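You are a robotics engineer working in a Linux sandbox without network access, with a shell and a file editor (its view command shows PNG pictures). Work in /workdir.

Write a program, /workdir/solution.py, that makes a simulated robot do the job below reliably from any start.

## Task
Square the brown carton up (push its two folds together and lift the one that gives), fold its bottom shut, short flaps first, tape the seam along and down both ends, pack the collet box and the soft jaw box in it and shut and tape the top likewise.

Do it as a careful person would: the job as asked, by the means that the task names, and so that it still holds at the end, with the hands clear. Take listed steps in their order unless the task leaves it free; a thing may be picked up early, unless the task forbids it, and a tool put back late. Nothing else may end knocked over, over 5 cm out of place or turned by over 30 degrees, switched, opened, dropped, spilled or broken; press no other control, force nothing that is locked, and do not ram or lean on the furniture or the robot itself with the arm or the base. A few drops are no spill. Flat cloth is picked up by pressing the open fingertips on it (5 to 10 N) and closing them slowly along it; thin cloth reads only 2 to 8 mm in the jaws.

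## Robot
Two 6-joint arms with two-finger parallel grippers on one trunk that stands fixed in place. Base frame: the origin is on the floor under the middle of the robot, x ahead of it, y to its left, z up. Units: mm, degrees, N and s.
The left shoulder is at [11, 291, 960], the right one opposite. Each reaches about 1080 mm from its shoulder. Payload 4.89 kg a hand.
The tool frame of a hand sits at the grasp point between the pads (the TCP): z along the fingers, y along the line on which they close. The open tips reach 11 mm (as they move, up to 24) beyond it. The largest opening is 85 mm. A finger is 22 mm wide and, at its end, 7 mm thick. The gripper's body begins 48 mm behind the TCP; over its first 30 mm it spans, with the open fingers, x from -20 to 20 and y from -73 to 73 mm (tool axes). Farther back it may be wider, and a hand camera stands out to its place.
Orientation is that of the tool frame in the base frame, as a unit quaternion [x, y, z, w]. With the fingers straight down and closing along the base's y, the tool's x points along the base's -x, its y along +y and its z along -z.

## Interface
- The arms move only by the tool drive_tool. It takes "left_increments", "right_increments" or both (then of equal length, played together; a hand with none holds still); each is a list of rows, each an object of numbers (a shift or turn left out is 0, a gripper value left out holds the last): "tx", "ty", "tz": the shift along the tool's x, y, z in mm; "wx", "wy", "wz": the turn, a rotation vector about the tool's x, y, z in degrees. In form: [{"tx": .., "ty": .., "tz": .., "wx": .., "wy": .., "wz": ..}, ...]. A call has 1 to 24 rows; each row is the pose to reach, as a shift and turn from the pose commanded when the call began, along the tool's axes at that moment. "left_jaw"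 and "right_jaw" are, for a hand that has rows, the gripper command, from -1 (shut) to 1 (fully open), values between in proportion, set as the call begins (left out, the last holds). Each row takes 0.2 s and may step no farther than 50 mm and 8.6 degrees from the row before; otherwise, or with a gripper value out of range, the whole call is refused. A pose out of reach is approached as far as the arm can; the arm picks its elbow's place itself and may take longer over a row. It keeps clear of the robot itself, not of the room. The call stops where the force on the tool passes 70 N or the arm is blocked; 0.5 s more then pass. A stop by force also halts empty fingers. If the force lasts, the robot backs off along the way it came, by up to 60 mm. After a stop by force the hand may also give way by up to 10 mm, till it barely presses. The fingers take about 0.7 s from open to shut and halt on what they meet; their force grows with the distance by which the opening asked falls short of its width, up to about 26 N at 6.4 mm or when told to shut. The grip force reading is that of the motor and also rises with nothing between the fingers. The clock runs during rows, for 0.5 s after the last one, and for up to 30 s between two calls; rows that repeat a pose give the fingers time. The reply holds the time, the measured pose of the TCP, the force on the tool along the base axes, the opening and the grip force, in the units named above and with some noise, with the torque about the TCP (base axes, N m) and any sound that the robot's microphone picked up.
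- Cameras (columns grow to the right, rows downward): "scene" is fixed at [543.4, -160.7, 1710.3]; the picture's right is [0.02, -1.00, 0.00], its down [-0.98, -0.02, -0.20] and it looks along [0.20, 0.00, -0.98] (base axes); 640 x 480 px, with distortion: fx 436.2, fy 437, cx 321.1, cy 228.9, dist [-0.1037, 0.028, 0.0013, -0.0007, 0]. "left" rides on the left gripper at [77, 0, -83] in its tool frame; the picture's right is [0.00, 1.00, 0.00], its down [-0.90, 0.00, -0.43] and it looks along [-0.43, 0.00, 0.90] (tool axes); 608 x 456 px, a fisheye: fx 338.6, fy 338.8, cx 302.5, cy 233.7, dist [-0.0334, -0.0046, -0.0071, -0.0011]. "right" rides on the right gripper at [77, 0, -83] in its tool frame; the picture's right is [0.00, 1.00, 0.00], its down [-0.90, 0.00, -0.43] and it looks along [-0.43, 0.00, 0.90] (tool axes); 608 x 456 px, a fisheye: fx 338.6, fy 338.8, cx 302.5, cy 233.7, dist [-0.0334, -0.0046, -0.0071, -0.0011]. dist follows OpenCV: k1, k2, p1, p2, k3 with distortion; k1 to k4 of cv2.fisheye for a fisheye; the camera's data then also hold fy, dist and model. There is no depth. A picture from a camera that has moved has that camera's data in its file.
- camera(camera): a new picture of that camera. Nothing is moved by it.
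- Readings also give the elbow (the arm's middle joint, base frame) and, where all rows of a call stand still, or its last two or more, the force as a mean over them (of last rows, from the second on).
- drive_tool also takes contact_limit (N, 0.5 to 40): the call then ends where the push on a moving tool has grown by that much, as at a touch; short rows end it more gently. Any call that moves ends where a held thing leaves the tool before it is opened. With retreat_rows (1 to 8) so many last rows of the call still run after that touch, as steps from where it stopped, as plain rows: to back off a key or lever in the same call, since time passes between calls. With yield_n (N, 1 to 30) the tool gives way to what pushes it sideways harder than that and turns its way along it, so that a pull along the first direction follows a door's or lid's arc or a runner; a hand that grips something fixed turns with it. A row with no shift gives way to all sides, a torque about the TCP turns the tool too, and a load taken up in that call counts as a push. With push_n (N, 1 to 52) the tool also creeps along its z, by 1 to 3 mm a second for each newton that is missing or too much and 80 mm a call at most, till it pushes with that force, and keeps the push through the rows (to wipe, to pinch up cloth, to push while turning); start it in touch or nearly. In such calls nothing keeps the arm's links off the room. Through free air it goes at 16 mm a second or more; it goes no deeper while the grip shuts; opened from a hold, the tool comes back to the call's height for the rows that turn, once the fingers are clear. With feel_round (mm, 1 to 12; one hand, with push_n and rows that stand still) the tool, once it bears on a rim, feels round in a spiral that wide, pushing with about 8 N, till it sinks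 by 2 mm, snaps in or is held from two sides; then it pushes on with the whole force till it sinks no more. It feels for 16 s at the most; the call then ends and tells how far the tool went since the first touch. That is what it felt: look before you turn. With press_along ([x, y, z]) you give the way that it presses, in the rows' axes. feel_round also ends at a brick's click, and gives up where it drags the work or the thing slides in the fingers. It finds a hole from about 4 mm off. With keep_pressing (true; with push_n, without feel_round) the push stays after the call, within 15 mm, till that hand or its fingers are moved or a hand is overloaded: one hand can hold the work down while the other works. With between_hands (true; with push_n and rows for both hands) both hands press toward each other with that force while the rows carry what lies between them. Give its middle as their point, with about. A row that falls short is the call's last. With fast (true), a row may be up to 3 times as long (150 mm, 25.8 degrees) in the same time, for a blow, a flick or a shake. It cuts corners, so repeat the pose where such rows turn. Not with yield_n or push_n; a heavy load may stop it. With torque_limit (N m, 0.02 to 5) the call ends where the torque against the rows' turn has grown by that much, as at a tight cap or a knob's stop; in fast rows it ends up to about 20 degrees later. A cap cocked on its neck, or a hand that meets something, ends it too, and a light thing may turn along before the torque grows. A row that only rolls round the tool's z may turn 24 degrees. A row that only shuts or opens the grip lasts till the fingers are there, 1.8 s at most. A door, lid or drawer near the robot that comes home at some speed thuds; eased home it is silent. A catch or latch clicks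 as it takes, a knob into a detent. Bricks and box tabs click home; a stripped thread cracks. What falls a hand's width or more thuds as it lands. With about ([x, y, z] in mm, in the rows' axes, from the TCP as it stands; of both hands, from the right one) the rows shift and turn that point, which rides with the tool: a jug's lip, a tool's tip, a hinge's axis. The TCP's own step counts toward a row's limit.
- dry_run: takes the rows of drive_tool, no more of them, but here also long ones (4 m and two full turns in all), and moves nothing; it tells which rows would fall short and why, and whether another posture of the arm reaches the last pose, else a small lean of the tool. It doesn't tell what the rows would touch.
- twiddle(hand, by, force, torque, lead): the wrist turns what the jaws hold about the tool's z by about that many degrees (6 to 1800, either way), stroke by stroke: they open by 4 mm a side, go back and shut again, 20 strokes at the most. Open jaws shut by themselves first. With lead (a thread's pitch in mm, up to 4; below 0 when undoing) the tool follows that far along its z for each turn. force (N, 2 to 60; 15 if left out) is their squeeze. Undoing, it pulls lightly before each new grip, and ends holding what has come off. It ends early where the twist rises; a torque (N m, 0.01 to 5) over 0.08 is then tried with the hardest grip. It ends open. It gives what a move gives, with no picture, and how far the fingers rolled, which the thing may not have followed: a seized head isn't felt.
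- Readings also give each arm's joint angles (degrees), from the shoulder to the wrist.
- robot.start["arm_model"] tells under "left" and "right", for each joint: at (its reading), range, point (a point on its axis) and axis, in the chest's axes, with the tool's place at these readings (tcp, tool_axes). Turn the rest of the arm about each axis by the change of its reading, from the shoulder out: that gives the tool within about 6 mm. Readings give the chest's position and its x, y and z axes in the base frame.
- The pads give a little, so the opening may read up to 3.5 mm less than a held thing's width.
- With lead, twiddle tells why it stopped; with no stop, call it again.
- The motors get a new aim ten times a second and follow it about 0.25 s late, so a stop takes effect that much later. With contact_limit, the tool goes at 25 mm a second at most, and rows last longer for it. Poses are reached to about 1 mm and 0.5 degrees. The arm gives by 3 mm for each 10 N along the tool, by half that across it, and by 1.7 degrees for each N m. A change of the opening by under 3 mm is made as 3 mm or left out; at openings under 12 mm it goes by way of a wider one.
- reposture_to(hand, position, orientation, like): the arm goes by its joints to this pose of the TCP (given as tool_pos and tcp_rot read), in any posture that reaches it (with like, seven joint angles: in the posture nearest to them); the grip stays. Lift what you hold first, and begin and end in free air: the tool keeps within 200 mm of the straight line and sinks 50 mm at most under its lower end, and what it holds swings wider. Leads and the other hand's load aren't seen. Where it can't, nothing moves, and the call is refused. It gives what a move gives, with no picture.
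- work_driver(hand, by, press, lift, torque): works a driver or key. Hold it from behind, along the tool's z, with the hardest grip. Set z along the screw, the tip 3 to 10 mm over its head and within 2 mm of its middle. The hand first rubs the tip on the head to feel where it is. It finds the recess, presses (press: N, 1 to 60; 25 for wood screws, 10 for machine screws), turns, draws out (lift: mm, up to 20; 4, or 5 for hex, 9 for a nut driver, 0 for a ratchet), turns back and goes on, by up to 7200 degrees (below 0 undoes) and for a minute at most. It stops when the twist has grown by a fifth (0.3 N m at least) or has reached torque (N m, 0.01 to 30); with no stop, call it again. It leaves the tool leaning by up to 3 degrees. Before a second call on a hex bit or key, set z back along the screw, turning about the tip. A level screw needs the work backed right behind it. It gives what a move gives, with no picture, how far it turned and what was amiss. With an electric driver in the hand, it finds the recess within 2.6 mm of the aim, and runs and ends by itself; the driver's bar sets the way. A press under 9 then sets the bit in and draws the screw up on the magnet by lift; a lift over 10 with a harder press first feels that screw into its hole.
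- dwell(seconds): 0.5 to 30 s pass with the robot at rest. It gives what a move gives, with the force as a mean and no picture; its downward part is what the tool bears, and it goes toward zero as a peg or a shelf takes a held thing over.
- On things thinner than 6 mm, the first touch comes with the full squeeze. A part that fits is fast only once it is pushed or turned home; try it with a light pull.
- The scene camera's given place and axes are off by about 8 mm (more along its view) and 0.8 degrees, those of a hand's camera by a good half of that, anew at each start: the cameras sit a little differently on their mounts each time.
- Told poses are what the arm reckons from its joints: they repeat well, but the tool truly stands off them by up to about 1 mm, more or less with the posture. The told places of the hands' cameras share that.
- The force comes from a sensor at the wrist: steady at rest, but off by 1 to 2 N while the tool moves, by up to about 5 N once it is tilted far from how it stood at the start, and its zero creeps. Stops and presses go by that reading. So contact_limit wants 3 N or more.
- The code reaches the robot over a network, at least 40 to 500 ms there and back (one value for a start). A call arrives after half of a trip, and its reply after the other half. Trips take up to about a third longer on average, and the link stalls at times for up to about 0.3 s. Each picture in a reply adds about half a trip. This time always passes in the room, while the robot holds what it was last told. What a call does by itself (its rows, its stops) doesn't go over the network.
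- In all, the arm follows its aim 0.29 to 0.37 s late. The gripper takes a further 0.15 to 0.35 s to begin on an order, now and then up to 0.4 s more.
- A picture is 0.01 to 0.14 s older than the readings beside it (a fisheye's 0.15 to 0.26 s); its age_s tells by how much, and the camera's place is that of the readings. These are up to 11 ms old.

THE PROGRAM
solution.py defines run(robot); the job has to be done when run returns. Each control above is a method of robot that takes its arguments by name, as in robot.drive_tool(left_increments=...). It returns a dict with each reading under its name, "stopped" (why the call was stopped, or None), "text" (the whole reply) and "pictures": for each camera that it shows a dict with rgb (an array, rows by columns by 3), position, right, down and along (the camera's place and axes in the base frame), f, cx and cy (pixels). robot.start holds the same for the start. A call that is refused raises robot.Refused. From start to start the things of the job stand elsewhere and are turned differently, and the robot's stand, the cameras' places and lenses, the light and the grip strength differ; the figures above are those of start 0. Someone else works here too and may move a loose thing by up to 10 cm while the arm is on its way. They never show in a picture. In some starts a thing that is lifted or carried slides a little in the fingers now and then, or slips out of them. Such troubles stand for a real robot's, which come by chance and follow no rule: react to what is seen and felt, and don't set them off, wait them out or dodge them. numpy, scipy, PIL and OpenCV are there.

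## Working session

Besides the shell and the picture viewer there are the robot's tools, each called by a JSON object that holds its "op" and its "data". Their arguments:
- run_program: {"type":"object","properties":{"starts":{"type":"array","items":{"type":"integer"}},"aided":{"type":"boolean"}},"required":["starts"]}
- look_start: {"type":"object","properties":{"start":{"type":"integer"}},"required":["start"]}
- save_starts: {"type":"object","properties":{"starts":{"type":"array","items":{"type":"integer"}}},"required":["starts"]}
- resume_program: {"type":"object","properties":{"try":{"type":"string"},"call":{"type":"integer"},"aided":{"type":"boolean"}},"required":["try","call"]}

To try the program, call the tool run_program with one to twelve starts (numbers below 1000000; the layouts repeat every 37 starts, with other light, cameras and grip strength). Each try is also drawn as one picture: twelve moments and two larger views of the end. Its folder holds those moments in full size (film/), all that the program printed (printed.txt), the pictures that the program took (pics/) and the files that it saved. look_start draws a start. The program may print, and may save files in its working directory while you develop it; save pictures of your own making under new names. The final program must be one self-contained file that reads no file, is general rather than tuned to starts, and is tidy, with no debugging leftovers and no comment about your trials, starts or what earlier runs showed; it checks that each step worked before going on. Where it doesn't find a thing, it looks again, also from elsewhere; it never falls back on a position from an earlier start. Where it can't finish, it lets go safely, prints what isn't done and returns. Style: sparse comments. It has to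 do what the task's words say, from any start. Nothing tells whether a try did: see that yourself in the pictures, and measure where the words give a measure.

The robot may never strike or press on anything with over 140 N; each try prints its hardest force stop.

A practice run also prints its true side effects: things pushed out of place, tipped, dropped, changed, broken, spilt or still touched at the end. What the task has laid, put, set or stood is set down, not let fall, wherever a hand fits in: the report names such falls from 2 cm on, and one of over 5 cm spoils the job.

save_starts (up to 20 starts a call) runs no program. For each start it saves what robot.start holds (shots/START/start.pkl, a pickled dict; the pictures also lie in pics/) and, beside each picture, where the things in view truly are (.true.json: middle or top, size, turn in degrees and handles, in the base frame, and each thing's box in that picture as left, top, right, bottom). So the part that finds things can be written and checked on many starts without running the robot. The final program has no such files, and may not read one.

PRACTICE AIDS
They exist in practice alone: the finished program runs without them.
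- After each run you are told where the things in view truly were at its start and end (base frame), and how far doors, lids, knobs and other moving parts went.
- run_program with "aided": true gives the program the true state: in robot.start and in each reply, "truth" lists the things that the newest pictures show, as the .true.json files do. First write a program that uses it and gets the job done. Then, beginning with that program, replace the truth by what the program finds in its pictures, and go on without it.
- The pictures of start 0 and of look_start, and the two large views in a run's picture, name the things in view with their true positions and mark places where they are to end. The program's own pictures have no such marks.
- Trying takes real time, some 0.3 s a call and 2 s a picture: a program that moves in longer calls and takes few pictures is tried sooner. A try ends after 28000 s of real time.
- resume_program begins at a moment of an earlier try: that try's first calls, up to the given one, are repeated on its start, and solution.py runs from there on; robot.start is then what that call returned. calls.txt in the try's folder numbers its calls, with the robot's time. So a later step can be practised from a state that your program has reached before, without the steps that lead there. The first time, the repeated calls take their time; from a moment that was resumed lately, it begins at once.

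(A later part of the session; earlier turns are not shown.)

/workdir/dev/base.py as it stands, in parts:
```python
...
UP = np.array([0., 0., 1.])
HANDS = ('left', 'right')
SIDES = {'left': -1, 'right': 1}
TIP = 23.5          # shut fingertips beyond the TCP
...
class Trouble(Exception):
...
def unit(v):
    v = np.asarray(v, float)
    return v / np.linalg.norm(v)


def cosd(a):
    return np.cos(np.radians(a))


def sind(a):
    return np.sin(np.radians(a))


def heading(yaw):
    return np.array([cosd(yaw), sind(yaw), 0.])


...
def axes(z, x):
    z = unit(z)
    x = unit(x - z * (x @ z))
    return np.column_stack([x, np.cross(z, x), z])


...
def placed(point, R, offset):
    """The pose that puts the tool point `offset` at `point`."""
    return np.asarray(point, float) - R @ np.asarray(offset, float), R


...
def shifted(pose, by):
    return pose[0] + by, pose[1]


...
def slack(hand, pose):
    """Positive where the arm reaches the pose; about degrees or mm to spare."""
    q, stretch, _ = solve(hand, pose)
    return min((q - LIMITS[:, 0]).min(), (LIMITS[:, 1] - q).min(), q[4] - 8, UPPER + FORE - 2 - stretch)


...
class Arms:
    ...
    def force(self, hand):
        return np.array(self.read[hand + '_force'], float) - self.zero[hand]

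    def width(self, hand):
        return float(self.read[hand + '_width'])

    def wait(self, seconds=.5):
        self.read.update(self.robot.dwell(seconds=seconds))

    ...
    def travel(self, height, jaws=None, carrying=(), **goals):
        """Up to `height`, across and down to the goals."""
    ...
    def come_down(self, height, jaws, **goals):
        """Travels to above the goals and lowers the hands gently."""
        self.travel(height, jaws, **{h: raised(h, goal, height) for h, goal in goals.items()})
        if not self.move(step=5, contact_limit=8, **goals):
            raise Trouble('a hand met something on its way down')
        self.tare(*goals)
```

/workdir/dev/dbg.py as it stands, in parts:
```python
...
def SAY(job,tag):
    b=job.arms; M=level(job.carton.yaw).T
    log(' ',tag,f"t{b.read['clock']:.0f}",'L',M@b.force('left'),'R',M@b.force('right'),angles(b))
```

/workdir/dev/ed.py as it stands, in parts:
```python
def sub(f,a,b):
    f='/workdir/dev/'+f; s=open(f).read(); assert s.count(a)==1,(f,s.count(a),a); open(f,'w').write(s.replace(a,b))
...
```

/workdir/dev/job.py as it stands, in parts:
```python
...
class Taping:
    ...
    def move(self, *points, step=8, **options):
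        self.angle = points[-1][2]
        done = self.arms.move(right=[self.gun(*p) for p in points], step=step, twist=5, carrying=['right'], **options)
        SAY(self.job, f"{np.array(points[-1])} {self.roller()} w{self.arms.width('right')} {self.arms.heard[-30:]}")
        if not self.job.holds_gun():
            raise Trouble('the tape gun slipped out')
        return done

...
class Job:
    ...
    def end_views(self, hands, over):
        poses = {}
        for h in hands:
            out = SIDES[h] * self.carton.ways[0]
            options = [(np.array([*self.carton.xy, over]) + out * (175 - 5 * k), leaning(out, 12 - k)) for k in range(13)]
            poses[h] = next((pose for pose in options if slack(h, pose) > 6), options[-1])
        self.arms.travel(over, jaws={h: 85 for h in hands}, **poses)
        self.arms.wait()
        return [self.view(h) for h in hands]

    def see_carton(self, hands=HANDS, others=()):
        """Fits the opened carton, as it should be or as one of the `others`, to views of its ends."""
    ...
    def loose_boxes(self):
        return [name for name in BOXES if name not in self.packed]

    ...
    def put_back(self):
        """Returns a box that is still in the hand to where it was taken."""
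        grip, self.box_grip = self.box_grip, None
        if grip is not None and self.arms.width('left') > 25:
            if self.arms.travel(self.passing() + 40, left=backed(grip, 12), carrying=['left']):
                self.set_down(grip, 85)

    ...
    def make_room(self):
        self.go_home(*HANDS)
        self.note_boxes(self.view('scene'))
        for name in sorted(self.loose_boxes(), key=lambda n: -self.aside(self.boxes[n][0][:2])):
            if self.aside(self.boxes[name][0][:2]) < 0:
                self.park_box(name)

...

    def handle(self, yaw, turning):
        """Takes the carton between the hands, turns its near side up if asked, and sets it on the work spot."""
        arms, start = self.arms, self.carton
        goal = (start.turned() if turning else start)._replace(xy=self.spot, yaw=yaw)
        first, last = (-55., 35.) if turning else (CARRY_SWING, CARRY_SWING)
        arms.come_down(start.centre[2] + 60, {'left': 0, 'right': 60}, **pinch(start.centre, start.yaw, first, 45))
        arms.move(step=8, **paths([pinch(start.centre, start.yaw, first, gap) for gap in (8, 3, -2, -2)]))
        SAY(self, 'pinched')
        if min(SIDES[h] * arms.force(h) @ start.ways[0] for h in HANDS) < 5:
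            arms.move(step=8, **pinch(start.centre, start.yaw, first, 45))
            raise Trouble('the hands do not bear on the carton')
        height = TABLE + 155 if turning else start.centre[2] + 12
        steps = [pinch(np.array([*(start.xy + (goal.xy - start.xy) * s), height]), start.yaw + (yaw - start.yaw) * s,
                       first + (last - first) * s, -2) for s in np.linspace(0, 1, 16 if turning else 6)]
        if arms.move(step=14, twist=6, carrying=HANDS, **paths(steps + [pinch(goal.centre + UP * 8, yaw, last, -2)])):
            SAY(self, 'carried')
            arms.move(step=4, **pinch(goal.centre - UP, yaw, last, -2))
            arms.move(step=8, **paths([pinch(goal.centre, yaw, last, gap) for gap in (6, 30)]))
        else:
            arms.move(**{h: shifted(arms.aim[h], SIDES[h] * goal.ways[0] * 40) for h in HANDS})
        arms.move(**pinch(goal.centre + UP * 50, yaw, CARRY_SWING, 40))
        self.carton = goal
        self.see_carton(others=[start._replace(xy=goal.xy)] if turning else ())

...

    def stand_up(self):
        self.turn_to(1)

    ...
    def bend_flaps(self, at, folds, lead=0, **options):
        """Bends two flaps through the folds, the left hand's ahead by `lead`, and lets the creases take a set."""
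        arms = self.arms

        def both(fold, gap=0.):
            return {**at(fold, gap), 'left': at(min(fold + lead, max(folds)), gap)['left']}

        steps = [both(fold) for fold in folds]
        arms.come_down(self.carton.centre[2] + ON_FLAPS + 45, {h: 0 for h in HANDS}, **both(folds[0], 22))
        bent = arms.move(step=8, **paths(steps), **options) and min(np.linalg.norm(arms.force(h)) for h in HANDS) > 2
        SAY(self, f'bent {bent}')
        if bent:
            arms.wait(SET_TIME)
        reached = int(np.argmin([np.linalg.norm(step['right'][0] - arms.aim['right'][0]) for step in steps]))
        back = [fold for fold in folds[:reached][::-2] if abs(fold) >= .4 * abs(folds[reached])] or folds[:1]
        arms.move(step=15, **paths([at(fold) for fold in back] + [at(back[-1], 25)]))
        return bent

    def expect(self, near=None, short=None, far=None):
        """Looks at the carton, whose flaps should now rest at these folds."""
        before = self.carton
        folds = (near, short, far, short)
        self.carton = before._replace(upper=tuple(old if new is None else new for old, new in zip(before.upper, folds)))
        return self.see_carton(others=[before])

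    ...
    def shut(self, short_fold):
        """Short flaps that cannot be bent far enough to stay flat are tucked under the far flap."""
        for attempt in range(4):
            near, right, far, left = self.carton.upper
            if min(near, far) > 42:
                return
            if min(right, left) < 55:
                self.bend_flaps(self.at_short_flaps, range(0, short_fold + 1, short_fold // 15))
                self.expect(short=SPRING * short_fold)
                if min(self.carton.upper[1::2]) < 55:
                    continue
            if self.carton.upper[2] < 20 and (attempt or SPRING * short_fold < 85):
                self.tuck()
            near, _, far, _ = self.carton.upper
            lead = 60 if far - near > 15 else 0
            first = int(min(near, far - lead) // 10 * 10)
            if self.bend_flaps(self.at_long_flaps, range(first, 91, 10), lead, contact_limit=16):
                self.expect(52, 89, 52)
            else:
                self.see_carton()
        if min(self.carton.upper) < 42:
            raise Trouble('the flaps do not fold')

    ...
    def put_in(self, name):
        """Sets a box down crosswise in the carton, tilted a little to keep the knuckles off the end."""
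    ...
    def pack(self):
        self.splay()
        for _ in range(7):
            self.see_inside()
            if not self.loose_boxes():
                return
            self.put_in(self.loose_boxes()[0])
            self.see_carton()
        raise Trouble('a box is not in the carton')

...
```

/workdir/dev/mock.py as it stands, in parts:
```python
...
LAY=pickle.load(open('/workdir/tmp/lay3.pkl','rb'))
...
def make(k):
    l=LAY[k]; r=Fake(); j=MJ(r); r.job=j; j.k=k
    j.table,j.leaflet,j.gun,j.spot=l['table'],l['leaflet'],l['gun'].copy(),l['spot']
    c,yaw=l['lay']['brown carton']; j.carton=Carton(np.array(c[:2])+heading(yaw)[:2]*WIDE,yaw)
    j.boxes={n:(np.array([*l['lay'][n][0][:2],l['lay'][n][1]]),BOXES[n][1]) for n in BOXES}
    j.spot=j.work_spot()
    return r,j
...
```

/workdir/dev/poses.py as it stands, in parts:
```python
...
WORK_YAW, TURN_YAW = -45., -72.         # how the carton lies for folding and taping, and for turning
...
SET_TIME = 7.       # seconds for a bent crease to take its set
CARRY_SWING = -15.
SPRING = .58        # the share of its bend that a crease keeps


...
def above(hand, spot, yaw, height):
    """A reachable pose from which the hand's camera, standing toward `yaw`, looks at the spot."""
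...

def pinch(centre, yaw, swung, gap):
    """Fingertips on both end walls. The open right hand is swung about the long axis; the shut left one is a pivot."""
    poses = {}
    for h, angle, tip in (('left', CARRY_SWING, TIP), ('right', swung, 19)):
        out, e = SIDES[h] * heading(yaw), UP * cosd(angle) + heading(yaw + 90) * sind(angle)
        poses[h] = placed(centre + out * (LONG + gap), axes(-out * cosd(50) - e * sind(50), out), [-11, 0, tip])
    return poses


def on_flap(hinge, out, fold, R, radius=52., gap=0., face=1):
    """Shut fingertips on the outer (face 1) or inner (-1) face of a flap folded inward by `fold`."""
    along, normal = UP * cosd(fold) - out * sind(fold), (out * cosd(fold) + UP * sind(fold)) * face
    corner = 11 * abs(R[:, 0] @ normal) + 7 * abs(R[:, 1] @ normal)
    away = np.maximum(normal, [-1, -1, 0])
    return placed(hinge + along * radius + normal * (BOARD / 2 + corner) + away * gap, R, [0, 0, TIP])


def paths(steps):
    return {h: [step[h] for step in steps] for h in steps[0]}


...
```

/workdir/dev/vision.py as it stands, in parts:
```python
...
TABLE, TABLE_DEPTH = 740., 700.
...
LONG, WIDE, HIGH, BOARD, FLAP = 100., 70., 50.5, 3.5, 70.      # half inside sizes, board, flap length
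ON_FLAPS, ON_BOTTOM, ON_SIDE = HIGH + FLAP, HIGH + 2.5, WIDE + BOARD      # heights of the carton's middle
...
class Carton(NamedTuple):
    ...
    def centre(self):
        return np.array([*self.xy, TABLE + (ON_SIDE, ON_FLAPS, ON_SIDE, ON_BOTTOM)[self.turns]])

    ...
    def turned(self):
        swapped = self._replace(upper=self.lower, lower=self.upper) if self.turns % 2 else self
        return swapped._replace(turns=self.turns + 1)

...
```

```bash
cd /workdir; tail -40 runs/051_start227/log.txt | cut -c1-260; ls runs/051_start227
```

```text
  dragged True off 5.3 6 z [-0. -0. -1.] t192 L [ 0.5 -0.2  0.6] R [1.2 0.9 7.7] lw=2 c=[689, -44, 742] y=-43 t=0
flat t204 n79 [738.7 -92. ] -43.67 
  squeezed t218 L [-53.8  -0.4  12.7] R [47.7 -0.5  0.2] lw=4 c=[689, -45, 742] y=-44 t=0
  risen t222 L [-6.4 -0.3 -1.7] R [6.6 0.3 0.9] lw=39 c=[687, -43, 743] y=-43 t=1
  lifted t231 L [-9.1 -0.1 -2. ] R [ 9.7 -0.9  3. ] lw=135 c=[688, -43, 759] y=-43 t=10
carton t250 n93 0 [688.  -42.5 -43.8  87.5  -1.7   0.5  -0.3   0.8] 120 0.07 | true [689. -44.] lw=87 c=None y=None t=None
== 3 stand_up call 93
  pinched t265 L [-15.    0.3   1.9] R [14.7  0.1 -0.4] lw=86 c=None y=None t=None
  carried t267 L [-12.1   6.7  -1.7] R [12.5 -5.6  0.1] lw=86 c=None y=None t=None
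carton t276 n105 0 [689.7 -38.8 -71.9  87.2  -2.1   0.5  -0.5   0.1] 123 0.08 | true [690.  -40.5] lw=87 c=None y=None t=None
  pinched t291 L [-15.5   1.2  -0.7] R [15.2 -0.6 -0.5]  c=None y=None t=None
  carried t296 L [-14.2   0.3  -1.4] R [16.1  0.3 -0.1]  c=None y=None t=None
  STOP t 299.3 stopped in row 4 (right hand): the held thing left the tool; the comma
carton t308 n118 1 [691.6 -39.6 -71.9  88.7  -1.2  -4.4   0.7  -0. ] 136 0.05 | true [691. -40.]  c=[622, -62, 861] y=-72 t=90
  pinched t321 L [-14.2   0.1   0. ] R [13.2  0.6 -0.6]  c=[623, -62, 862] y=-72 t=90
  carried t323 L [-13.5  -7.6  -1.2] R [12.9  6.7 -0.3]  c=[639, -93, 870] y=-45 t=90
carton t333 n130 1 [689.7 -41.  -45.2  89.5  -0.5  -4.4  -0.3  -3.6] 117 0.0 | true [689.5 -41. ]  c=[639, -92, 861] y=-45 t=90
== 4 fold_bottom call 130
  bent False t348 L [1.9 1.1 2.1] R [-1.2  0.1  1.4] lbf=148 rbf=152 c=[637, -90, 861] y=-45 t=90
carton t355 n140 1 [688.5 -39.2 -45.   89.3  -0.3  89.3  -0.3  88.4] 161 0.0 | true [688.5 -39.5] lbf=78 rbf=80 c=[637, -90, 861] y=-45 t=90
  bent False t368 L [-1.1  5.1 -0.2] R [ 1.6 -5.2 -0.9] bbf=16 fbf=14 lbf=79 rbf=80 c=[642, -88, 863] y=-45 t=89
carton t374 n149 1 [689.2 -38.5 -44.3  87.9   1.6  90.4   3.6  89.2] 167 0.0 | true [689. -39.] bbf=4 fbf=2 lbf=78 lw=88 rbf=80 c=[637, -89, 861] y=-44 t=90
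  pinched 3.7 t391 L [ 0.1 -1.3 -0.2] R [ 0.2 -0.5  1.2] bbf=4 fbf=2 lbf=92 lw=88 rbf=92 c=[637, -89, 861] y=-44 t=90
carton t416 n164 1 [688.7 -39.1 -44.8  88.8   2.4  86.7  34.6  86.6] 216 0.02 | true [689. -39.] bbf=35 fbf=2 lbf=83 lw=88 rbf=87 c=[637, -89, 861] y=-44 t=90
  bent False t432 L [-0.3  1.4  0.3] R [ 0.8 -0.2  2.1] bbf=42 lbf=83 lw=87 rbf=88 c=[674, -52, 861] y=-25 t=90
poor t440 n173 [727.7 -38.5] -27.25 13 0.94 
carton t440 n173 1 [750.   51.3  -7.4  88.2   0.3  87.4  40.3  86.8] 120 0.1 | true [750.   51.5] bbf=40 lbf=83 lw=87 rbf=88 c=[737, -20, 861] y=-7 t=90
  MSG t 446.4 right hand out of reach, approached as far as the arm can row 5 (row 5: joint 3 at its end (1 is at the shoulder); short by 6.0 mm and 1.0 degrees)
TROUBLE t446 n174 the right arm fell short 
  MSG t 450.9 right hand out of reach, approached as far as the arm can row 2 (row 2: joint 3 at its end (1 is at the shoulder); short by 11.0 mm and 0.0 degrees)
soft jaw box t467 n183 (array([651.5, 233.5,  44.6]), array([90., 55., 40.])) [651.0, 233.0, 760.0] 
  took 55.1 t477 L [ 0.4 -0.3 -3.9] R [-0.5 -1.8 -1.4] bbf=40 lbf=83 lw=87 rbf=88 c=[737, -20, 861] y=-7 t=90
soft jaw box t490 n194 (array([608.3, 295.6,  45.1]), array([90., 55., 40.])) [608.0, 295.0, 760.0] 
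parked t490 n194 soft jaw box [608.3 295.6  45.1] [608.7 295.9] 
  MSG t 498.9 right hand out of reach, approached as far as the arm can row 7 (row 7: joint 3 at its end (1 is at the shoulder); short by 14.0 mm and 3.0 degrees)
TROUBLE t499 n196 the right arm fell short 
  MSG t 503.4 right hand out of reach, approached as far as the arm can row 2 (row 2: joint 3 at its end (1 is at the shoulder); short by 11.0 mm and 0.0 degrees)
  MSG t 521.8 right hand out of reach, approached as far as the arm can row 9 (row 9: joint 3 at its end (1 is at the shoulder); short by 13.0 mm and 3.0 degrees)
TROUBLE t522 n204 the right arm fell short 
  MSG t 526.4 right hand out of reach, approached as far as the arm can row 2 (row 2: joint 3 at its end (1 is at the shoulder); short by 11.0 mm and 0.0 degrees)
calls.txt
film
film.png
log.txt
pics
printed.txt
s0.pkl
s1.pkl
s2.pkl
s3.pkl
s4.pkl
solution.py
```

```bash
cd /workdir; sed -n '/== 7/,/== 8/p' runs/051_start226/log.txt | cut -c1-260; sed -n '/== 6/,/== 7/p' runs/051_start233/log.txt | cut -c1-220; cat dev/off.py; cat tmp/ov.py
```

```text
== 7 pack call 264
  bent True t579 L [-0.1 -5.9  1.4] R [-0.8  5.8  1.7] btf=-49 ftf=-42 lw=88 c=[703, -27, 792] y=-46 t=90
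carton t592 n274 3 [653.3 -77.1 -45.5  92.1 -27.2  -2.6 -20.9  -1.8] 103 0.12 | true [653. -79.] btf=-26 ftf=-22 lw=88 c=[703, -27, 792] y=-46 t=90
inside t605 n279 {} 
collet box t610 n282 (array([505.5, 278.8,  44.9]), array([105.,  48.,  36.])) [505.0, 278.0, 758.0] 
  took 48.0 t625 L [-0.8  0.1 -2.8] R [ 0.5 -0.2 -3.2] btf=-26 ftf=-22 lw=88 c=[703, -27, 792] y=-46 t=90
  STOP t 626.1 stopped in row 3 (left hand): the held thing left the tool; the comman
  put [-141.3  318.   136.1] t626 L [-0.2 -0.1 -0.4] R [ 0.1  0.  -2.8] btf=-26 ftf=-22 lw=88 c=[703, -27, 792] y=-46 t=90
  STOP t 628.5 stopped in row 8 (left hand): the force on the tool passed its limit a
TROUBLE t628 n289 a move was stopped 
carton t649 n300 3 [652.8 -77.2 -45.4  92.  -27.4  -2.8 -21.6  -5.7] 98 0.12 | true [653. -79.] btf=-26 ftf=-22 lw=88 c=[703, -27, 792] y=-46 t=90
inside t662 n305 {} 
collet box t666 n308 (array([504.8, 279. ,  45.6]), array([105.,  48.,  36.])) [505.0, 278.0, 758.0] 
  took 48.0 t681 L [-0.9  0.3 -2.8] R [ 0.6 -0.7 -2.8] btf=-26 ftf=-22 lw=88 c=[703, -27, 792] y=-46 t=90
  put [ 1.1  0.6 -4.9] t702 L [-1.1 -0.1 -0.6] R [ 0.6 -0.2 -3.2] btf=-26 ftf=-22 lw=88 c=[703, -27, 792] y=-46 t=90
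carton t714 n324 3 [652.6 -77.9 -45.9  92.7 -26.5  -7.7 -22.4  -8.6] 111 0.13 | true [653. -79.] btf=-26 ftf=-22 lw=88 c=[703, -27, 792] y=-46 t=90
inside t727 n329 {'collet box': array([-62., -16.])} 
soft jaw box t731 n332 (array([612.9, 193. ,  45.1]), array([90., 55., 40.])) [612.0, 192.0, 760.0] 
  took 55.0 t746 L [-0.3 -0.1 -4.5] R [ 0.6 -1.  -3.2] btf=-26 ftf=-22 lw=88 c=[703, -27, 792] y=-46 t=90
  put [ 1.2 -0.3 -4.4] t767 L [0.4 0.3 1.2] R [ 1.  -0.8 -3.6] btf=-26 ftf=-22 lw=88 c=[703, -27, 792] y=-46 t=90
carton t778 n348 3 [652.5 -77.1 -45.6  91.9 -27.2  -6.8 -21.4  -9.9] 101 0.11 | true [653. -79.] btf=-26 ftf=-22 lw=88 c=[703, -27, 792] y=-46 t=90
inside t791 n353 {'collet box': array([-62., -16.]), 'soft jaw box': array([-64.,  66.])} 
== 8 fold_top call 353
== 6 turn_over call 182
  pinched t480 L [-15.3  -2.1   0.7] R [14.5  2.5  0. ] lw=88 rbf=92 c=[650, -99, 862] y=-35 t=90
  STOP t 481.3 stopped in row 2 (right hand): the held thing left the tool; the comma
poor t489 n193 [697. -34.] -66.04 20 0.88 
carton t489 n193 1 [ 617.1 -112.9  -72.    89.6   90.    90.    90.    90. ] 0 1.0 | true [694.  -41.5] lw=88 rbf=92 c=[648, -97, 861] y=-37 t=90
poor t498 n197 [696.1 -38.2] -64.27 23 0.86 
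carton t498 n197 1 [ 617.1 -112.9  -72.    89.6   90.    90.    90.    90. ] 0 1.0 | true [694.  -41.5] lw=88 rbf=92 c=[648, -97, 861] y=-37 t=90
poor t519 n203 [700.6 -37.6] -66.51 25 0.86 
carton t519 n203 1 [ 625.7 -118.2  -72.    89.6   90.    90.    90.    90. ] 0 1.0 | true [694.  -41.5] lw=88 rbf=92 c=[648, -97, 861] y=-37 t=90
poor t536 n209 [701.5 -38.4] -65.15 26 0.85 
carton t536 n209 1 [ 625.8 -118.3  -72.    89.6   90.    90.    90.    90. ] 0 1.0 | true [694.  -41.5] lw=88 rbf=92 c=[648, -97, 861] y=-37 t=90
TROUBLE t547 n211 the carton is not as it should be 
poor t561 n220 [701.2 -38.7] -65.12 23 0.87 
carton t561 n220 1 [ 625.7 -118.2  -72.    89.6   90.    90.    90.    90. ] 0 1.0 | true [694.  -41.5] lw=88 rbf=92 c=[648, -97, 861] y=-37 t=90
poor t571 n224 [700.9 -37.8] -66.03 29 0.84 
carton t571 n224 1 [694.4 -39.7 -37.2  89.8  88.2  90.   87.8  90. ] 106 0.05 | true [694.  -41.5] lw=88 rbf=92 c=[648, -97, 861] y=-37 t=90
  pinched t588 L [-15.4  -1.6   1.3] R [14.5  2.5  0. ] lw=88 rbf=92 c=[649, -97, 862] y=-37 t=90
  carried t591 L [-12.    6.2  -0.7] R [12.9 -3.6 -0.5] lw=88 rbf=92 c=[628, -55, 869] y=-71 t=89
  STOP t 592.9 stopped in row 3 (right hand): the held thing left the tool; the comma
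carton t602 n237 1 [695.  -30.9 -72.3  85.6  89.9  90.   87.8  90. ] 103 0.07 | true [695.5 -33. ] lw=88 rbf=92 c=[627, -53, 861] y=-72 t=90
  pinched t616 L [-13.2  -0.4  -0.3] R [12.5  0.2  0.2] lw=88 rbf=92 c=[627, -52, 862] y=-72 t=90
  carried t626 L [-13.2  -0.2   0.2] R [14.9 -2.7  4.2] btf=6 lw=88 c=[691, -35, 892] y=-72 t=174
  STOP t 629.6 stopped in row 4 (right hand): the held thing left the tool; the comma
carton t638 n251 2 [696.  -31.6 -72.5  92.    0.7   0.9   1.7   3.5] 128 0.03 | true [697.5 -33. ] lw=88 c=[697, -31, 885] y=-72 t=180
  pinched t652 L [-13.1   1.1   0.2] R [14.  -0.4 -0.7] lw=88 c=[696, -30, 886] y=-73 t=180
  carried t663 L [-14.1   1.2  -2.4] R [16.9 -5.5  2.6] lw=88 c=[768, -10, 800] y=-73 t=90
  STOP t 665.9 stopped in row 4 (right hand): the held thing left the tool; the comma
carton t674 n265 3 [699.9 -31.8 -73.5  92.9   1.2   0.9   2.4  -0.8] 87 0.0 | true [699. -33.] lw=88 c=[767, -9, 792] y=-73 t=90
  pinched t687 L [-13.2   2.5  -0.9] R [13.9 -2.1 -0.8] lw=88 c=[767, -10, 792] y=-74 t=90
  carried t690 L [-14.6  -4.6  -1.4] R [15.5  3.3 -0.4] lw=88 c=[746, 18, 799] y=-45 t=89
carton t700 n277 3 [696.3 -32.7 -45.1  94.2   1.4   1.6   1.6  -0.8] 85 0.08 | true [696.5 -34.5] lw=88 c=[745, 19, 792] y=-45 t=90
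== 7 pack call 277
import pickle,glob,os,sys,json
for f in ('base.py','vision.py','find.py','poses.py','job.py','dbg.py','body.py'): exec(open('/workdir/dev/'+f).read())
def LOG(*a): pass
def SAY(*a): pass
def load(path):
    c=json.load(open(path.replace('.png','.json'))); c['rgb']=cv2.imread(path)[:,:,::-1].copy(); c['position']=np.array(c['position']); return c
def save(im,n='a'): cv2.imwrite(f'/workdir/tmp/{n}.png',im[:,:,::-1])
exec(open('/workdir/dev/off.py').read())
run,step,calls=sys.argv[1],sys.argv[2],sys.argv[3].split(',')
st=pickle.load(open(f'/workdir/runs/{run}/s{step}.pkl','rb')); c=Carton(*st['carton'])
if len(sys.argv)>4: c=c._replace(upper=eval(sys.argv[4]))
views=[View(os.path.basename(p)[:-4].split('_')[1],load(p),st['mounts']) for k in calls for p in glob.glob(f'/workdir/runs/{run}/pics/{int(k):03d}_*.png')]
c,ag,an=c.fitted(views); print(c,ag,an)
ims=[]
for v in views:
    sh=c.shape([*c.xy,c.yaw,c.corner,*c.upper]); i,l,al,out=outline(v,sh,10.); P=on_blocks(sh,i,l)
    q,n,ok,wrong=edges_near(v,contrast(v,'brown','table'),P,al,out,3); im=v.data['rgb'].copy()
    for p,o,w in zip(v.project(P),ok,wrong): cv2.circle(im,tuple(int(x) for x in p),2,(255,0,0) if w else (0,255,0) if o else (255,255,0),-1)
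    ims.append(im)
save(np.hstack(ims))
```

```bash
cd /workdir; cat tmp/m.py; cat dev/mock.py
```

```text
exec(open('/workdir/dev/mock.py').read())
whole(eval(sys.argv[1]))
exec(open('/workdir/dev/off.py').read())
def keep(*a): pass
def DEBUG(*a): pass
def tape_shows(*a): return True
LAY=pickle.load(open('/workdir/tmp/lay3.pkl','rb'))
class Any(float):
    def __lt__(s,o): return False
    def __gt__(s,o): return True
class Fake:
    Refused=KeyError
    def __init__(s):
        s.P={h:HOME[h] for h in HANDS}; s.log=[]; s.tag=''; s.w={'left':85,'right':85}; s.start=s.rd(); s.calls=0; s.t=0; s.job=None
    def rd(s):
        d={'stopped':None,'clock':0,'pictures':{k:None for k in ('scene',)+HANDS}}
        for h in HANDS:
            d[h+'_tool_pos']=s.P[h][0]; d[h+'_tcp_rot']=Rotation.from_matrix(s.P[h][1]).as_quat(); d[h+'_force']=[0,0,0]; d[h+'_width']=s.w[h]
        return d
    def dwell(s,seconds): s.t+=seconds; s.calls+=1; return s.rd()
    def camera(s,camera): s.calls+=1; return s.rd()
    def drive_tool(s,**k):
        P0=dict(s.P); n=max(len(k.get(h+'_increments',[])) for h in HANDS); s.calls+=1; s.t+=.2*n+.8
        import inspect
        fs=[f.function for f in inspect.stack(0)[1:][::-1]]
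        tag='/'.join(f for f in fs if f in Job.__dict__ or f in Taping.__dict__ and f not in('move','run'))
        for h in HANDS:
            if h+'_jaw' in k: s.w[h]=max((k[h+'_jaw']+1)*42.5,22 if h=='right' else 3.5 if 'tuck' in fs else 50)
        stop=None
        if 'contact_limit' in k and ('bear_on_end' in fs or 'drag' in fs): n=max(n-2,1); stop='as much as was asked'
        for i in range(n):
            for h in HANDS:
                if h+'_increments' in k:
                    r=k[h+'_increments'][i]
                    s.P[h]=compose(P0[h],(np.array([r['tx'],r['ty'],r['tz']]),Rotation.from_rotvec([r['wx'],r['wy'],r['wz']],degrees=True).as_matrix()))
            s.log.append((tag,dict(s.P),s.job.holding,{n:b for n,b in s.job.boxes.items() if n not in s.job.packed}))
        return dict(s.rd(),stopped=stop)
Arms.force=lambda s,h: SIDES[h]*heading(-55)*20
Taping.roller=lambda s,_r=Taping.roller: (lambda r: np.array([np.sign(r[0])*115,r[1],r[2]]) if 100<abs(r[0])<120 else r)(_r(s))
class MJ(Job):
    holding=False; looks=0
    def view(s,c): return None
    def note_boxes(s,v): pass
    def see_carton(s,hands=HANDS,others=()): s.end_views(hands,max(g.top for g in [s.carton,*others])+45); return []
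    def see_gun(s): s.view_from('right', above('right', s.gun, 200, 200))
    def see_box(s,name): s.view_from('left', above('left', s.boxes[name][0], 225, 170))
    def see_grip(s): s.gun_grip=TAPING_GRIP; s.holding=True; return True
    def leave_handle(s): s.holding=False; Job.leave_handle(s)
    def drag(s,*a): Job.drag(s,*a); return True
    def see_flat(s): s.view_from('right', above('right', s.carton.xy, 225, 230))
    def see_inside(s):
        s.view_from('left', above('left', s.carton.xy, s.carton.yaw - 90, 260)); s.packed={n:np.array([-60,-10]) for n in list(BOXES)[:s.looks]}; s.looks+=1
    def calibrate(s):
        for hand, yaws in (('left', (135, 225, 315)), ('right', (225, 135, 45))):
            for yaw in yaws: s.view_from(hand, above(hand, s.carton.xy, yaw, 190))
            s.go_home(hand)
LEAF=pickle.load(open('/workdir/tmp/leaf.pkl','rb')); del LAY[10]
def make(k):
    l=LAY[k]; r=Fake(); j=MJ(r); r.job=j; j.k=k
    j.table,j.leaflet,j.gun,j.spot=l['table'],l['leaflet'],l['gun'].copy(),l['spot']
    c,yaw=l['lay']['brown carton']; j.carton=Carton(np.array(c[:2])+heading(yaw)[:2]*WIDE,yaw)
    j.boxes={n:(np.array([*l['lay'][n][0][:2],l['lay'][n][1]]),BOXES[n][1]) for n in BOXES}
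    j.spot=j.work_spot()
    return r,j
def leafdist(k,B):
    c,yaw=LEAF[k]; q=(B[:,:3]-[c[0],c[1],TABLE])@level(yaw)
    y=np.abs(q[:,1]); z=q[:,2]; A=np.array([96.5,0]); D=np.array([-96.5,265]); P=np.column_stack([y,z])
    t=np.clip((P-A)@D/(D@D),0,1); d=np.linalg.norm(P-A-t[:,None]*D,axis=1)*np.sign((P-A)@np.array([265,96.5]))
    e=np.abs(q[:,0])-210
    return np.where(e>0,np.hypot(np.maximum(d,0),e),d)-B[:,3], 160-q[:,1]-B[:,3]
def report(r,j,out):
    for tag,P,held,boxes in r.log:
        B={h:balls(h,P[h]) for h in HANDS}; d=out.setdefault(tag,{})
        def m(k,x,i=None):
            if x<d.get(k,(999,))[0]: d[k]=(round(x),j.k,i)
        m('sL',slack('left',P['left'])); m('sR',slack('right',P['right'])); g=gap(B['left'],B['right']); m('gap',g[0],tuple(map(int,g[1])))
        A=np.vstack([B['left'],B['right']])
        if held:
            G=gun_balls(compose(P['right'],inverse(TAPING_GRIP))); g=gap(G,B['left']); m('gun',g[0],tuple(map(int,g[1]))); A=np.vstack([A,G])
        z=A[:,2]-A[:,3]-TABLE; z[[37,75]]=999; m('z',z.min(),int(z.argmin()))
        if 'box' not in tag and 'put_in' not in tag and 'see_inside' not in tag and not tag.startswith('pack/see'):
            for (x,y,yaw),size in boxes.values():
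                q=np.abs((A[:,:3]-[x,y,TABLE+size[2]/2])@level(yaw))-size/2; e=np.linalg.norm(np.maximum(q,0),axis=1)-A[:,3]; m('box',e.min(),int(e.argmin()))
        if j.k in LEAF:
            l,w=leafdist(j.k,A); m('leaf',l.min(),int(l.argmin())); m('wall',w.min(),int(w.argmin()))
LIM=dict(box=25,sL=6,sR=6,gap=45,gun=25,z=15,leaf=25,wall=30)
def show(out):
    for t,d in out.items():
        bad={k:x for k,x in d.items() if x[0]<LIM[k]}
        if bad: print(t,bad)
def whole(ks):
    out={}
    for k in ks:
        r,j=make(k)
        try:
            j.calibrate(); j.make_room(); j.square(); j.stand_up()
            j.fold_bottom(); j.tape(); j.turn_over(); j.pack(); j.fold_top(); j.tape(); j.finish()
        except Trouble as e: print(k,'TROUBLE',e)
        report(r,j,out)
    print(r.calls,round(r.t)); show(out)
```

```bash
cd /workdir; sed -n '286,292p' runs/051_start226/calls.txt | cut -c1-420; cat runs/051_start226/printed.txt | tail -20 | cut -c1-300; ls runs/051_start233/pics | sed -n 1,200p | tr '\n' ' '; grep -n camera runs/051_start233/calls.txt | cut -c1-80 | sed -n '20,45p'
```

```text
286 623.4 s drive_tool
287 624.9 s drive_tool
288 626.1 s drive_tool
289 628.5 s drive_tool
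290 630.3 s drive_tool
291 631.6 s drive_tool
292 632.9 s drive_tool
TROUBLE 628.5 a move was stopped
all done
000_left.json 000_left.png 000_right.json 000_right.png 000_scene.json 000_scene.png 002_scene.json 002_scene.png 006_left.json 006_left.png 010_left.json 010_left.png 014_left.json 014_left.png 021_right.json 021_right.png 025_right.json 025_right.png 029_right.json 029_right.png 033_scene.json 033_scene.png 034_scene.json 034_scene.png 038_left.json 038_left.png 053_left.json 053_left.png 059_right.json 059_right.png 071_right.json 071_right.png 088_left.json 088_left.png 089_right.json 089_right.png 102_left.json 102_left.png 103_right.json 103_right.png 119_left.json 119_left.png 120_right.json 120_right.png 132_left.json 132_left.png 133_right.json 133_right.png 145_left.json 145_left.png 146_right.json 146_right.png 157_left.json 157_left.png 158_right.json 158_right.png 161_right.json 161_right.png 170_right.json 170_right.png 174_left.json 174_left.png 189_right.json 189_right.png 195_right.json 195_right.png 219_left.json 219_left.png 220_right.json 220_right.png 231_left.json 231_left.png 232_right.json 232_right.png 236_left.json 236_left.png 237_right.json 237_right.png 239_scene.json 239_scene.png 242_left.json 242_left.png 243_right.json 243_right.png 245_scene.json 245_scene.png 248_left.json 248_left.png 249_right.json 249_right.png 251_scene.json 251_scene.png 256_scene.json 256_scene.png 259_left.json 259_left.png 260_right.json 260_right.png 263_left.json 263_left.png 264_right.json 264_right.png 277_left.json 277_left.png 278_right.json 278_right.png 292_left.json 292_left.png 293_right.json 293_right.png 307_left.json 307_left.png 308_right.json 308_right.png 320_left.json 320_left.png 321_right.json 321_right.png 331_left.json 331_left.png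 332_right.json 332_right.png 337_left.json 337_left.png 340_left.json 340_left.png 356_left.json 356_left.png 357_right.json 357_right.png 363_left.json 363_left.png 366_left.json 366_left.png 380_left.json 380_left.png 381_right.json 381_right.png 386_left.json 386_left.png 398_left.json 398_left.png 399_right.json 399_right.png 414_left.json 414_left.png 415_right.json 415_right.png 425_left.json 425_left.png 426_right.json 426_right.png 429_right.json 429_right.png 441_right.json 441_right.png 450_right.json 450_right.png 453_left.json 453_left.png 468_right.json 468_right.png 474_right.json 474_right.png 495_left.json 495_left.png 496_right.json 496_right.png 500_right.json 500_right.png 104:104 265.5 s camera
105:105 266.0 s camera
115:115 295.7 s camera
116:116 296.2 s camera
125:125 324.9 s camera
126:126 325.3 s camera
129:129 333.6 s camera
137:137 358.6 s camera
140:140 362.3 s camera
154:154 398.0 s camera
159:159 411.7 s camera
181:181 466.8 s camera
182:182 467.2 s camera
192:192 489.1 s camera
193:193 489.6 s camera
196:196 498.3 s camera
197:197 498.7 s camera
199:199 512.1 s camera
202:202 519.4 s camera
203:203 519.9 s camera
205:205 529.6 s camera
208:208 536.9 s camera
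209:209 537.3 s camera
211:211 547.4 s camera
216:216 554.3 s camera
219:219 561.7 s camera
```

```bash
cd /workdir; cat > tmp/pr.py <<'E'
exec(open('/workdir/dev/mock.py').read())
def pinch2(centre,yaw,swung,gap,half=LONG,tilt=50):
    poses={}
    for h,angle,tip in (('left',swung[0],TIP),('right',swung[1],19)):
        out,e=SIDES[h]*heading(yaw),UP*cosd(angle)+heading(yaw+90)*sind(angle)
        poses[h]=placed(centre+out*(half+gap),axes(-out*cosd(tilt)-e*sind(tilt),out),[-11,0,tip])
    return poses
rng=np.random.default_rng(0)
spots=[make(k)[1].spot for k in LAY] if isinstance(LAY,dict) else None
print(np.array(spots).min(0),np.array(spots).max(0))
def ok(c,yaw,half,tilt,sw):
    m=99
    for g in (45,-2):
        P=pinch2(c,yaw,sw,g,half,tilt)
        m=min(m,*(slack(h,P[h]) for h in HANDS))
    return m
res={}
N=600
for i in range(N):
    s=spots[rng.integers(len(spots))]; xy=s+heading(rng.uniform(0,360))[:2]*rng.uniform(50,110); yaw=-45+rng.uniform(-40,40)
    c=np.array([*xy,TABLE+rng.choice([ON_FLAPS,ON_BOTTOM])])
    o={'std':ok(c,yaw,LONG,50,(-15,-15)),'62':ok(c,yaw,LONG,62,(-15,-15)),'62s':ok(c,yaw,LONG,62,(-15,-35)),'50s':ok(c,yaw,LONG,50,(-15,-40)),'50ss':ok(c,yaw,LONG,50,(-15,-55)),'acr':ok(c,yaw-90,WIDE,50,(15,15)),'acr62':ok(c,yaw-90,WIDE,62,(15,15)),'acr-15':ok(c,yaw-90,WIDE,50,(-15,-15)),'acr62-15':ok(c,yaw-90,WIDE,62,(-15,-15))}
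    for k,v in o.items(): res.setdefault(k,[]).append(v)
R={k:np.array(v)>4 for k,v in res.items()}
for k in R: print(k,R[k].mean(),(R[k]|R['std']).mean(),(R[k]|R['std']|R['50ss']).mean())
E
python3 tmp/pr.py
```

```text
[ 615.8 -100.1] [700.6  69.6]
std 0.7016666666666667 0.7016666666666667 0.815
62 0.8216666666666667 0.8216666666666667 0.8516666666666667
62s 0.7816666666666666 0.8116666666666666 0.8816666666666667
50s 0.6433333333333333 0.7783333333333333 0.8283333333333334
50ss 0.685 0.815 0.815
acr 0.475 0.95 0.9716666666666667
acr62 0.5283333333333333 0.955 0.9766666666666667
acr-15 0.7133333333333334 0.9933333333333333 0.9983333333333333
acr62-15 0.8133333333333334 0.9983333333333333 1.0
```

```bash
cd /workdir/dev; cp job.py job_051.py; cat ed.py; cat > /tmp/e1.py <<'E'
exec(open('/workdir/dev/ed.py').read())
between('poses.py','def pinch(','def on_flap(','''def pinch(centre, yaw, swung, gap, hold):
    """Fingertips on two opposite walls. The open right hand is swung about the line between them; the shut left one is a pivot."""
    poses, (skew, half, steep) = {}, hold
    for h, angle, tip in (('left', CARRY_SWING, TIP), ('right', swung, 19)):
        out, e = SIDES[h] * heading(yaw + skew), UP * cosd(angle) + heading(yaw + skew + 90) * sind(angle)
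        poses[h] = placed(centre + out * (half + gap), axes(-out * cosd(steep) - e * sind(steep), out), [-11, 0, tip])
    return poses


''')
sub('poses.py','CARRY_SWING = -15.\n','''CARRY_SWING = -15.
HOLDS = ((0, LONG, 50), (0, LONG, 62), (-90, WIDE, 50), (-90, WIDE, 62))    # turn, half span, slope of the fingers
''')
between('job.py','    def handle(self','    def stand_up(','''    def hold_for(self, carton):
        """The first way to pinch the carton that both arms reach; its long sides are open while it lies."""
        for hold in HOLDS[:4 if carton.turns % 2 else 2]:
            if all(slack(h, pose) > 4 for h, pose in pinch(carton.centre, carton.yaw, CARRY_SWING, 45, hold).items()):
                return hold
        raise Trouble('the carton is out of reach')

    def handle(self, yaw, turning):
        """Takes the carton between the hands, turns its near side up if asked, and sets it on the work spot."""
        arms, start = self.arms, self.carton
        hold = HOLDS[0] if turning else self.hold_for(start)
        goal = (start.turned() if turning else start)._replace(xy=self.spot, yaw=yaw - hold[0] / 6)
        first, last = (-55., 35.) if turning else (CARRY_SWING, CARRY_SWING)
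        between = heading(start.yaw + hold[0])

        def at_start(gap):
            return pinch(start.centre, start.yaw, first, gap, hold)

        def at_goal(rise, gap, swung=last):
            return pinch(goal.centre + UP * rise, goal.yaw, swung, gap, hold)

        arms.come_down(start.centre[2] + 60, {'left': 0, 'right': 60}, **at_start(45))
        arms.move(step=8, **paths([at_start(gap) for gap in (8, 3, -2, -2)]))
        SAY(self, f'pinched {hold}')
        if min(SIDES[h] * arms.force(h) @ between for h in HANDS) < 5:
            arms.move(step=8, **at_start(45))
            raise Trouble('the hands do not bear on the carton')
        height = TABLE + 155 if turning else start.centre[2] + 12
        steps = [pinch(np.array([*(start.xy + (goal.xy - start.xy) * s), height]), start.yaw + (goal.yaw - start.yaw) * s,
                       first + (last - first) * s, -2, hold) for s in np.linspace(0, 1, 16 if turning else 6)]
        if arms.move(step=14, twist=6, carrying=HANDS, **paths(steps + [at_goal(8, -2)])):
            SAY(self, 'carried')
            arms.move(step=4, **at_goal(-1, -2))
            arms.move(step=8, **paths([at_goal(0, gap) for gap in (6, 30)]))
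            arms.move(**at_goal(50, 40, CARRY_SWING))
        else:
            between = unit((arms.aim['right'][0] - arms.aim['left'][0]) * [1, 1, 0])
            arms.move(**{h: shifted(arms.aim[h], SIDES[h] * between * 35) for h in HANDS})
        self.carton = goal
        self.see_carton(others=[start, start._replace(xy=goal.xy, yaw=goal.yaw)])

    def lies_at(self, yaw, distance, angle):
        return np.linalg.norm(self.carton.xy - self.spot) < distance and abs(self.carton.yaw - yaw) < angle

    def turn_to(self, turns):
        for _ in range(12):
            yaw = TURN_YAW if self.carton.turns < turns else WORK_YAW
            placed_well = self.lies_at(yaw, 25, 6)
            if placed_well and self.carton.turns == turns:
                return
            self.handle(yaw, placed_well)
        raise Trouble('the carton does not stand as it should')

    def in_place(self):
        return self.lies_at(WORK_YAW, 45, 15)

    def check_carton(self, others=()):
        """Looks at the standing carton, and brings it back to the work spot if it has been moved."""
        views = self.see_carton(others=others)
        if not self.in_place():
            self.make_room()
            self.turn_to(self.carton.turns)
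            views = self.see_carton()
        return views

''')
sub('job.py','''        return self.see_carton(others=[before])''','''        return self.check_carton([before])''')
sub('job.py','''            else:
                self.see_carton()
        if min(self.carton.upper) < 42:''','''            else:
                self.check_carton()
        if min(self.carton.upper) < 42:''')
sub('job.py','''            self.put_in(self.loose_boxes()[0])
            self.see_carton()''','''            self.put_in(self.loose_boxes()[0])
            self.check_carton()''')
sub('job.py','''        bent = arms.move(step=8, **paths(steps), **options) and min(np.linalg.norm(arms.force(h)) for h in HANDS) > 2''','''        bent = arms.move(step=8, **paths(steps), **options)''')
sub('job.py','''        if grip is not None and self.arms.width('left') > 25:
            if self.arms.travel(''','''        if grip is not None:
            self.arms.wait(1.)
            if 25 < self.arms.width('left') < 60 and self.arms.travel(''')
sub('job.py','''            poses[h] = next((pose for pose in options if slack(h, pose) > 6), options[-1])''','''            overhead_view = above(h, self.carton.xy, self.carton.yaw - 90, over + 40 - TABLE)
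            poses[h] = next((pose for pose in options if slack(h, pose) > 6), overhead_view)''')
E
python3 /tmp/e1.py; grep -n "def put_back" -A9 job.py
```

```text
def sub(f,a,b):
    f='/workdir/dev/'+f; s=open(f).read(); assert s.count(a)==1,(f,s.count(a),a); open(f,'w').write(s.replace(a,b))
def between(f,a,b,new):
    """replace from the start of a up to (not including) b"""
    f='/workdir/dev/'+f; s=open(f).read(); assert s.count(a)==1,(a,s.count(a)); i=s.index(a); j=s.index(b,i+1); open(f,'w').write(s[:i]+new+s[j:])
319:    def put_back(self):
320-        """Returns a box that is still in the hand to where it was taken."""
321-        grip, self.box_grip = self.box_grip, None
322-        if grip is not None:
323-            self.arms.wait(1.)
324-            if 25 < self.arms.width('left') < 60 and self.arms.travel(self.passing() + 40, left=backed(grip, 12), carrying=['left']):
325-                self.set_down(grip, 85)
326-
327-    def aside(self, point):
328-        """How far a box at this point would stay clear of the carton's and the hands' room."""
```

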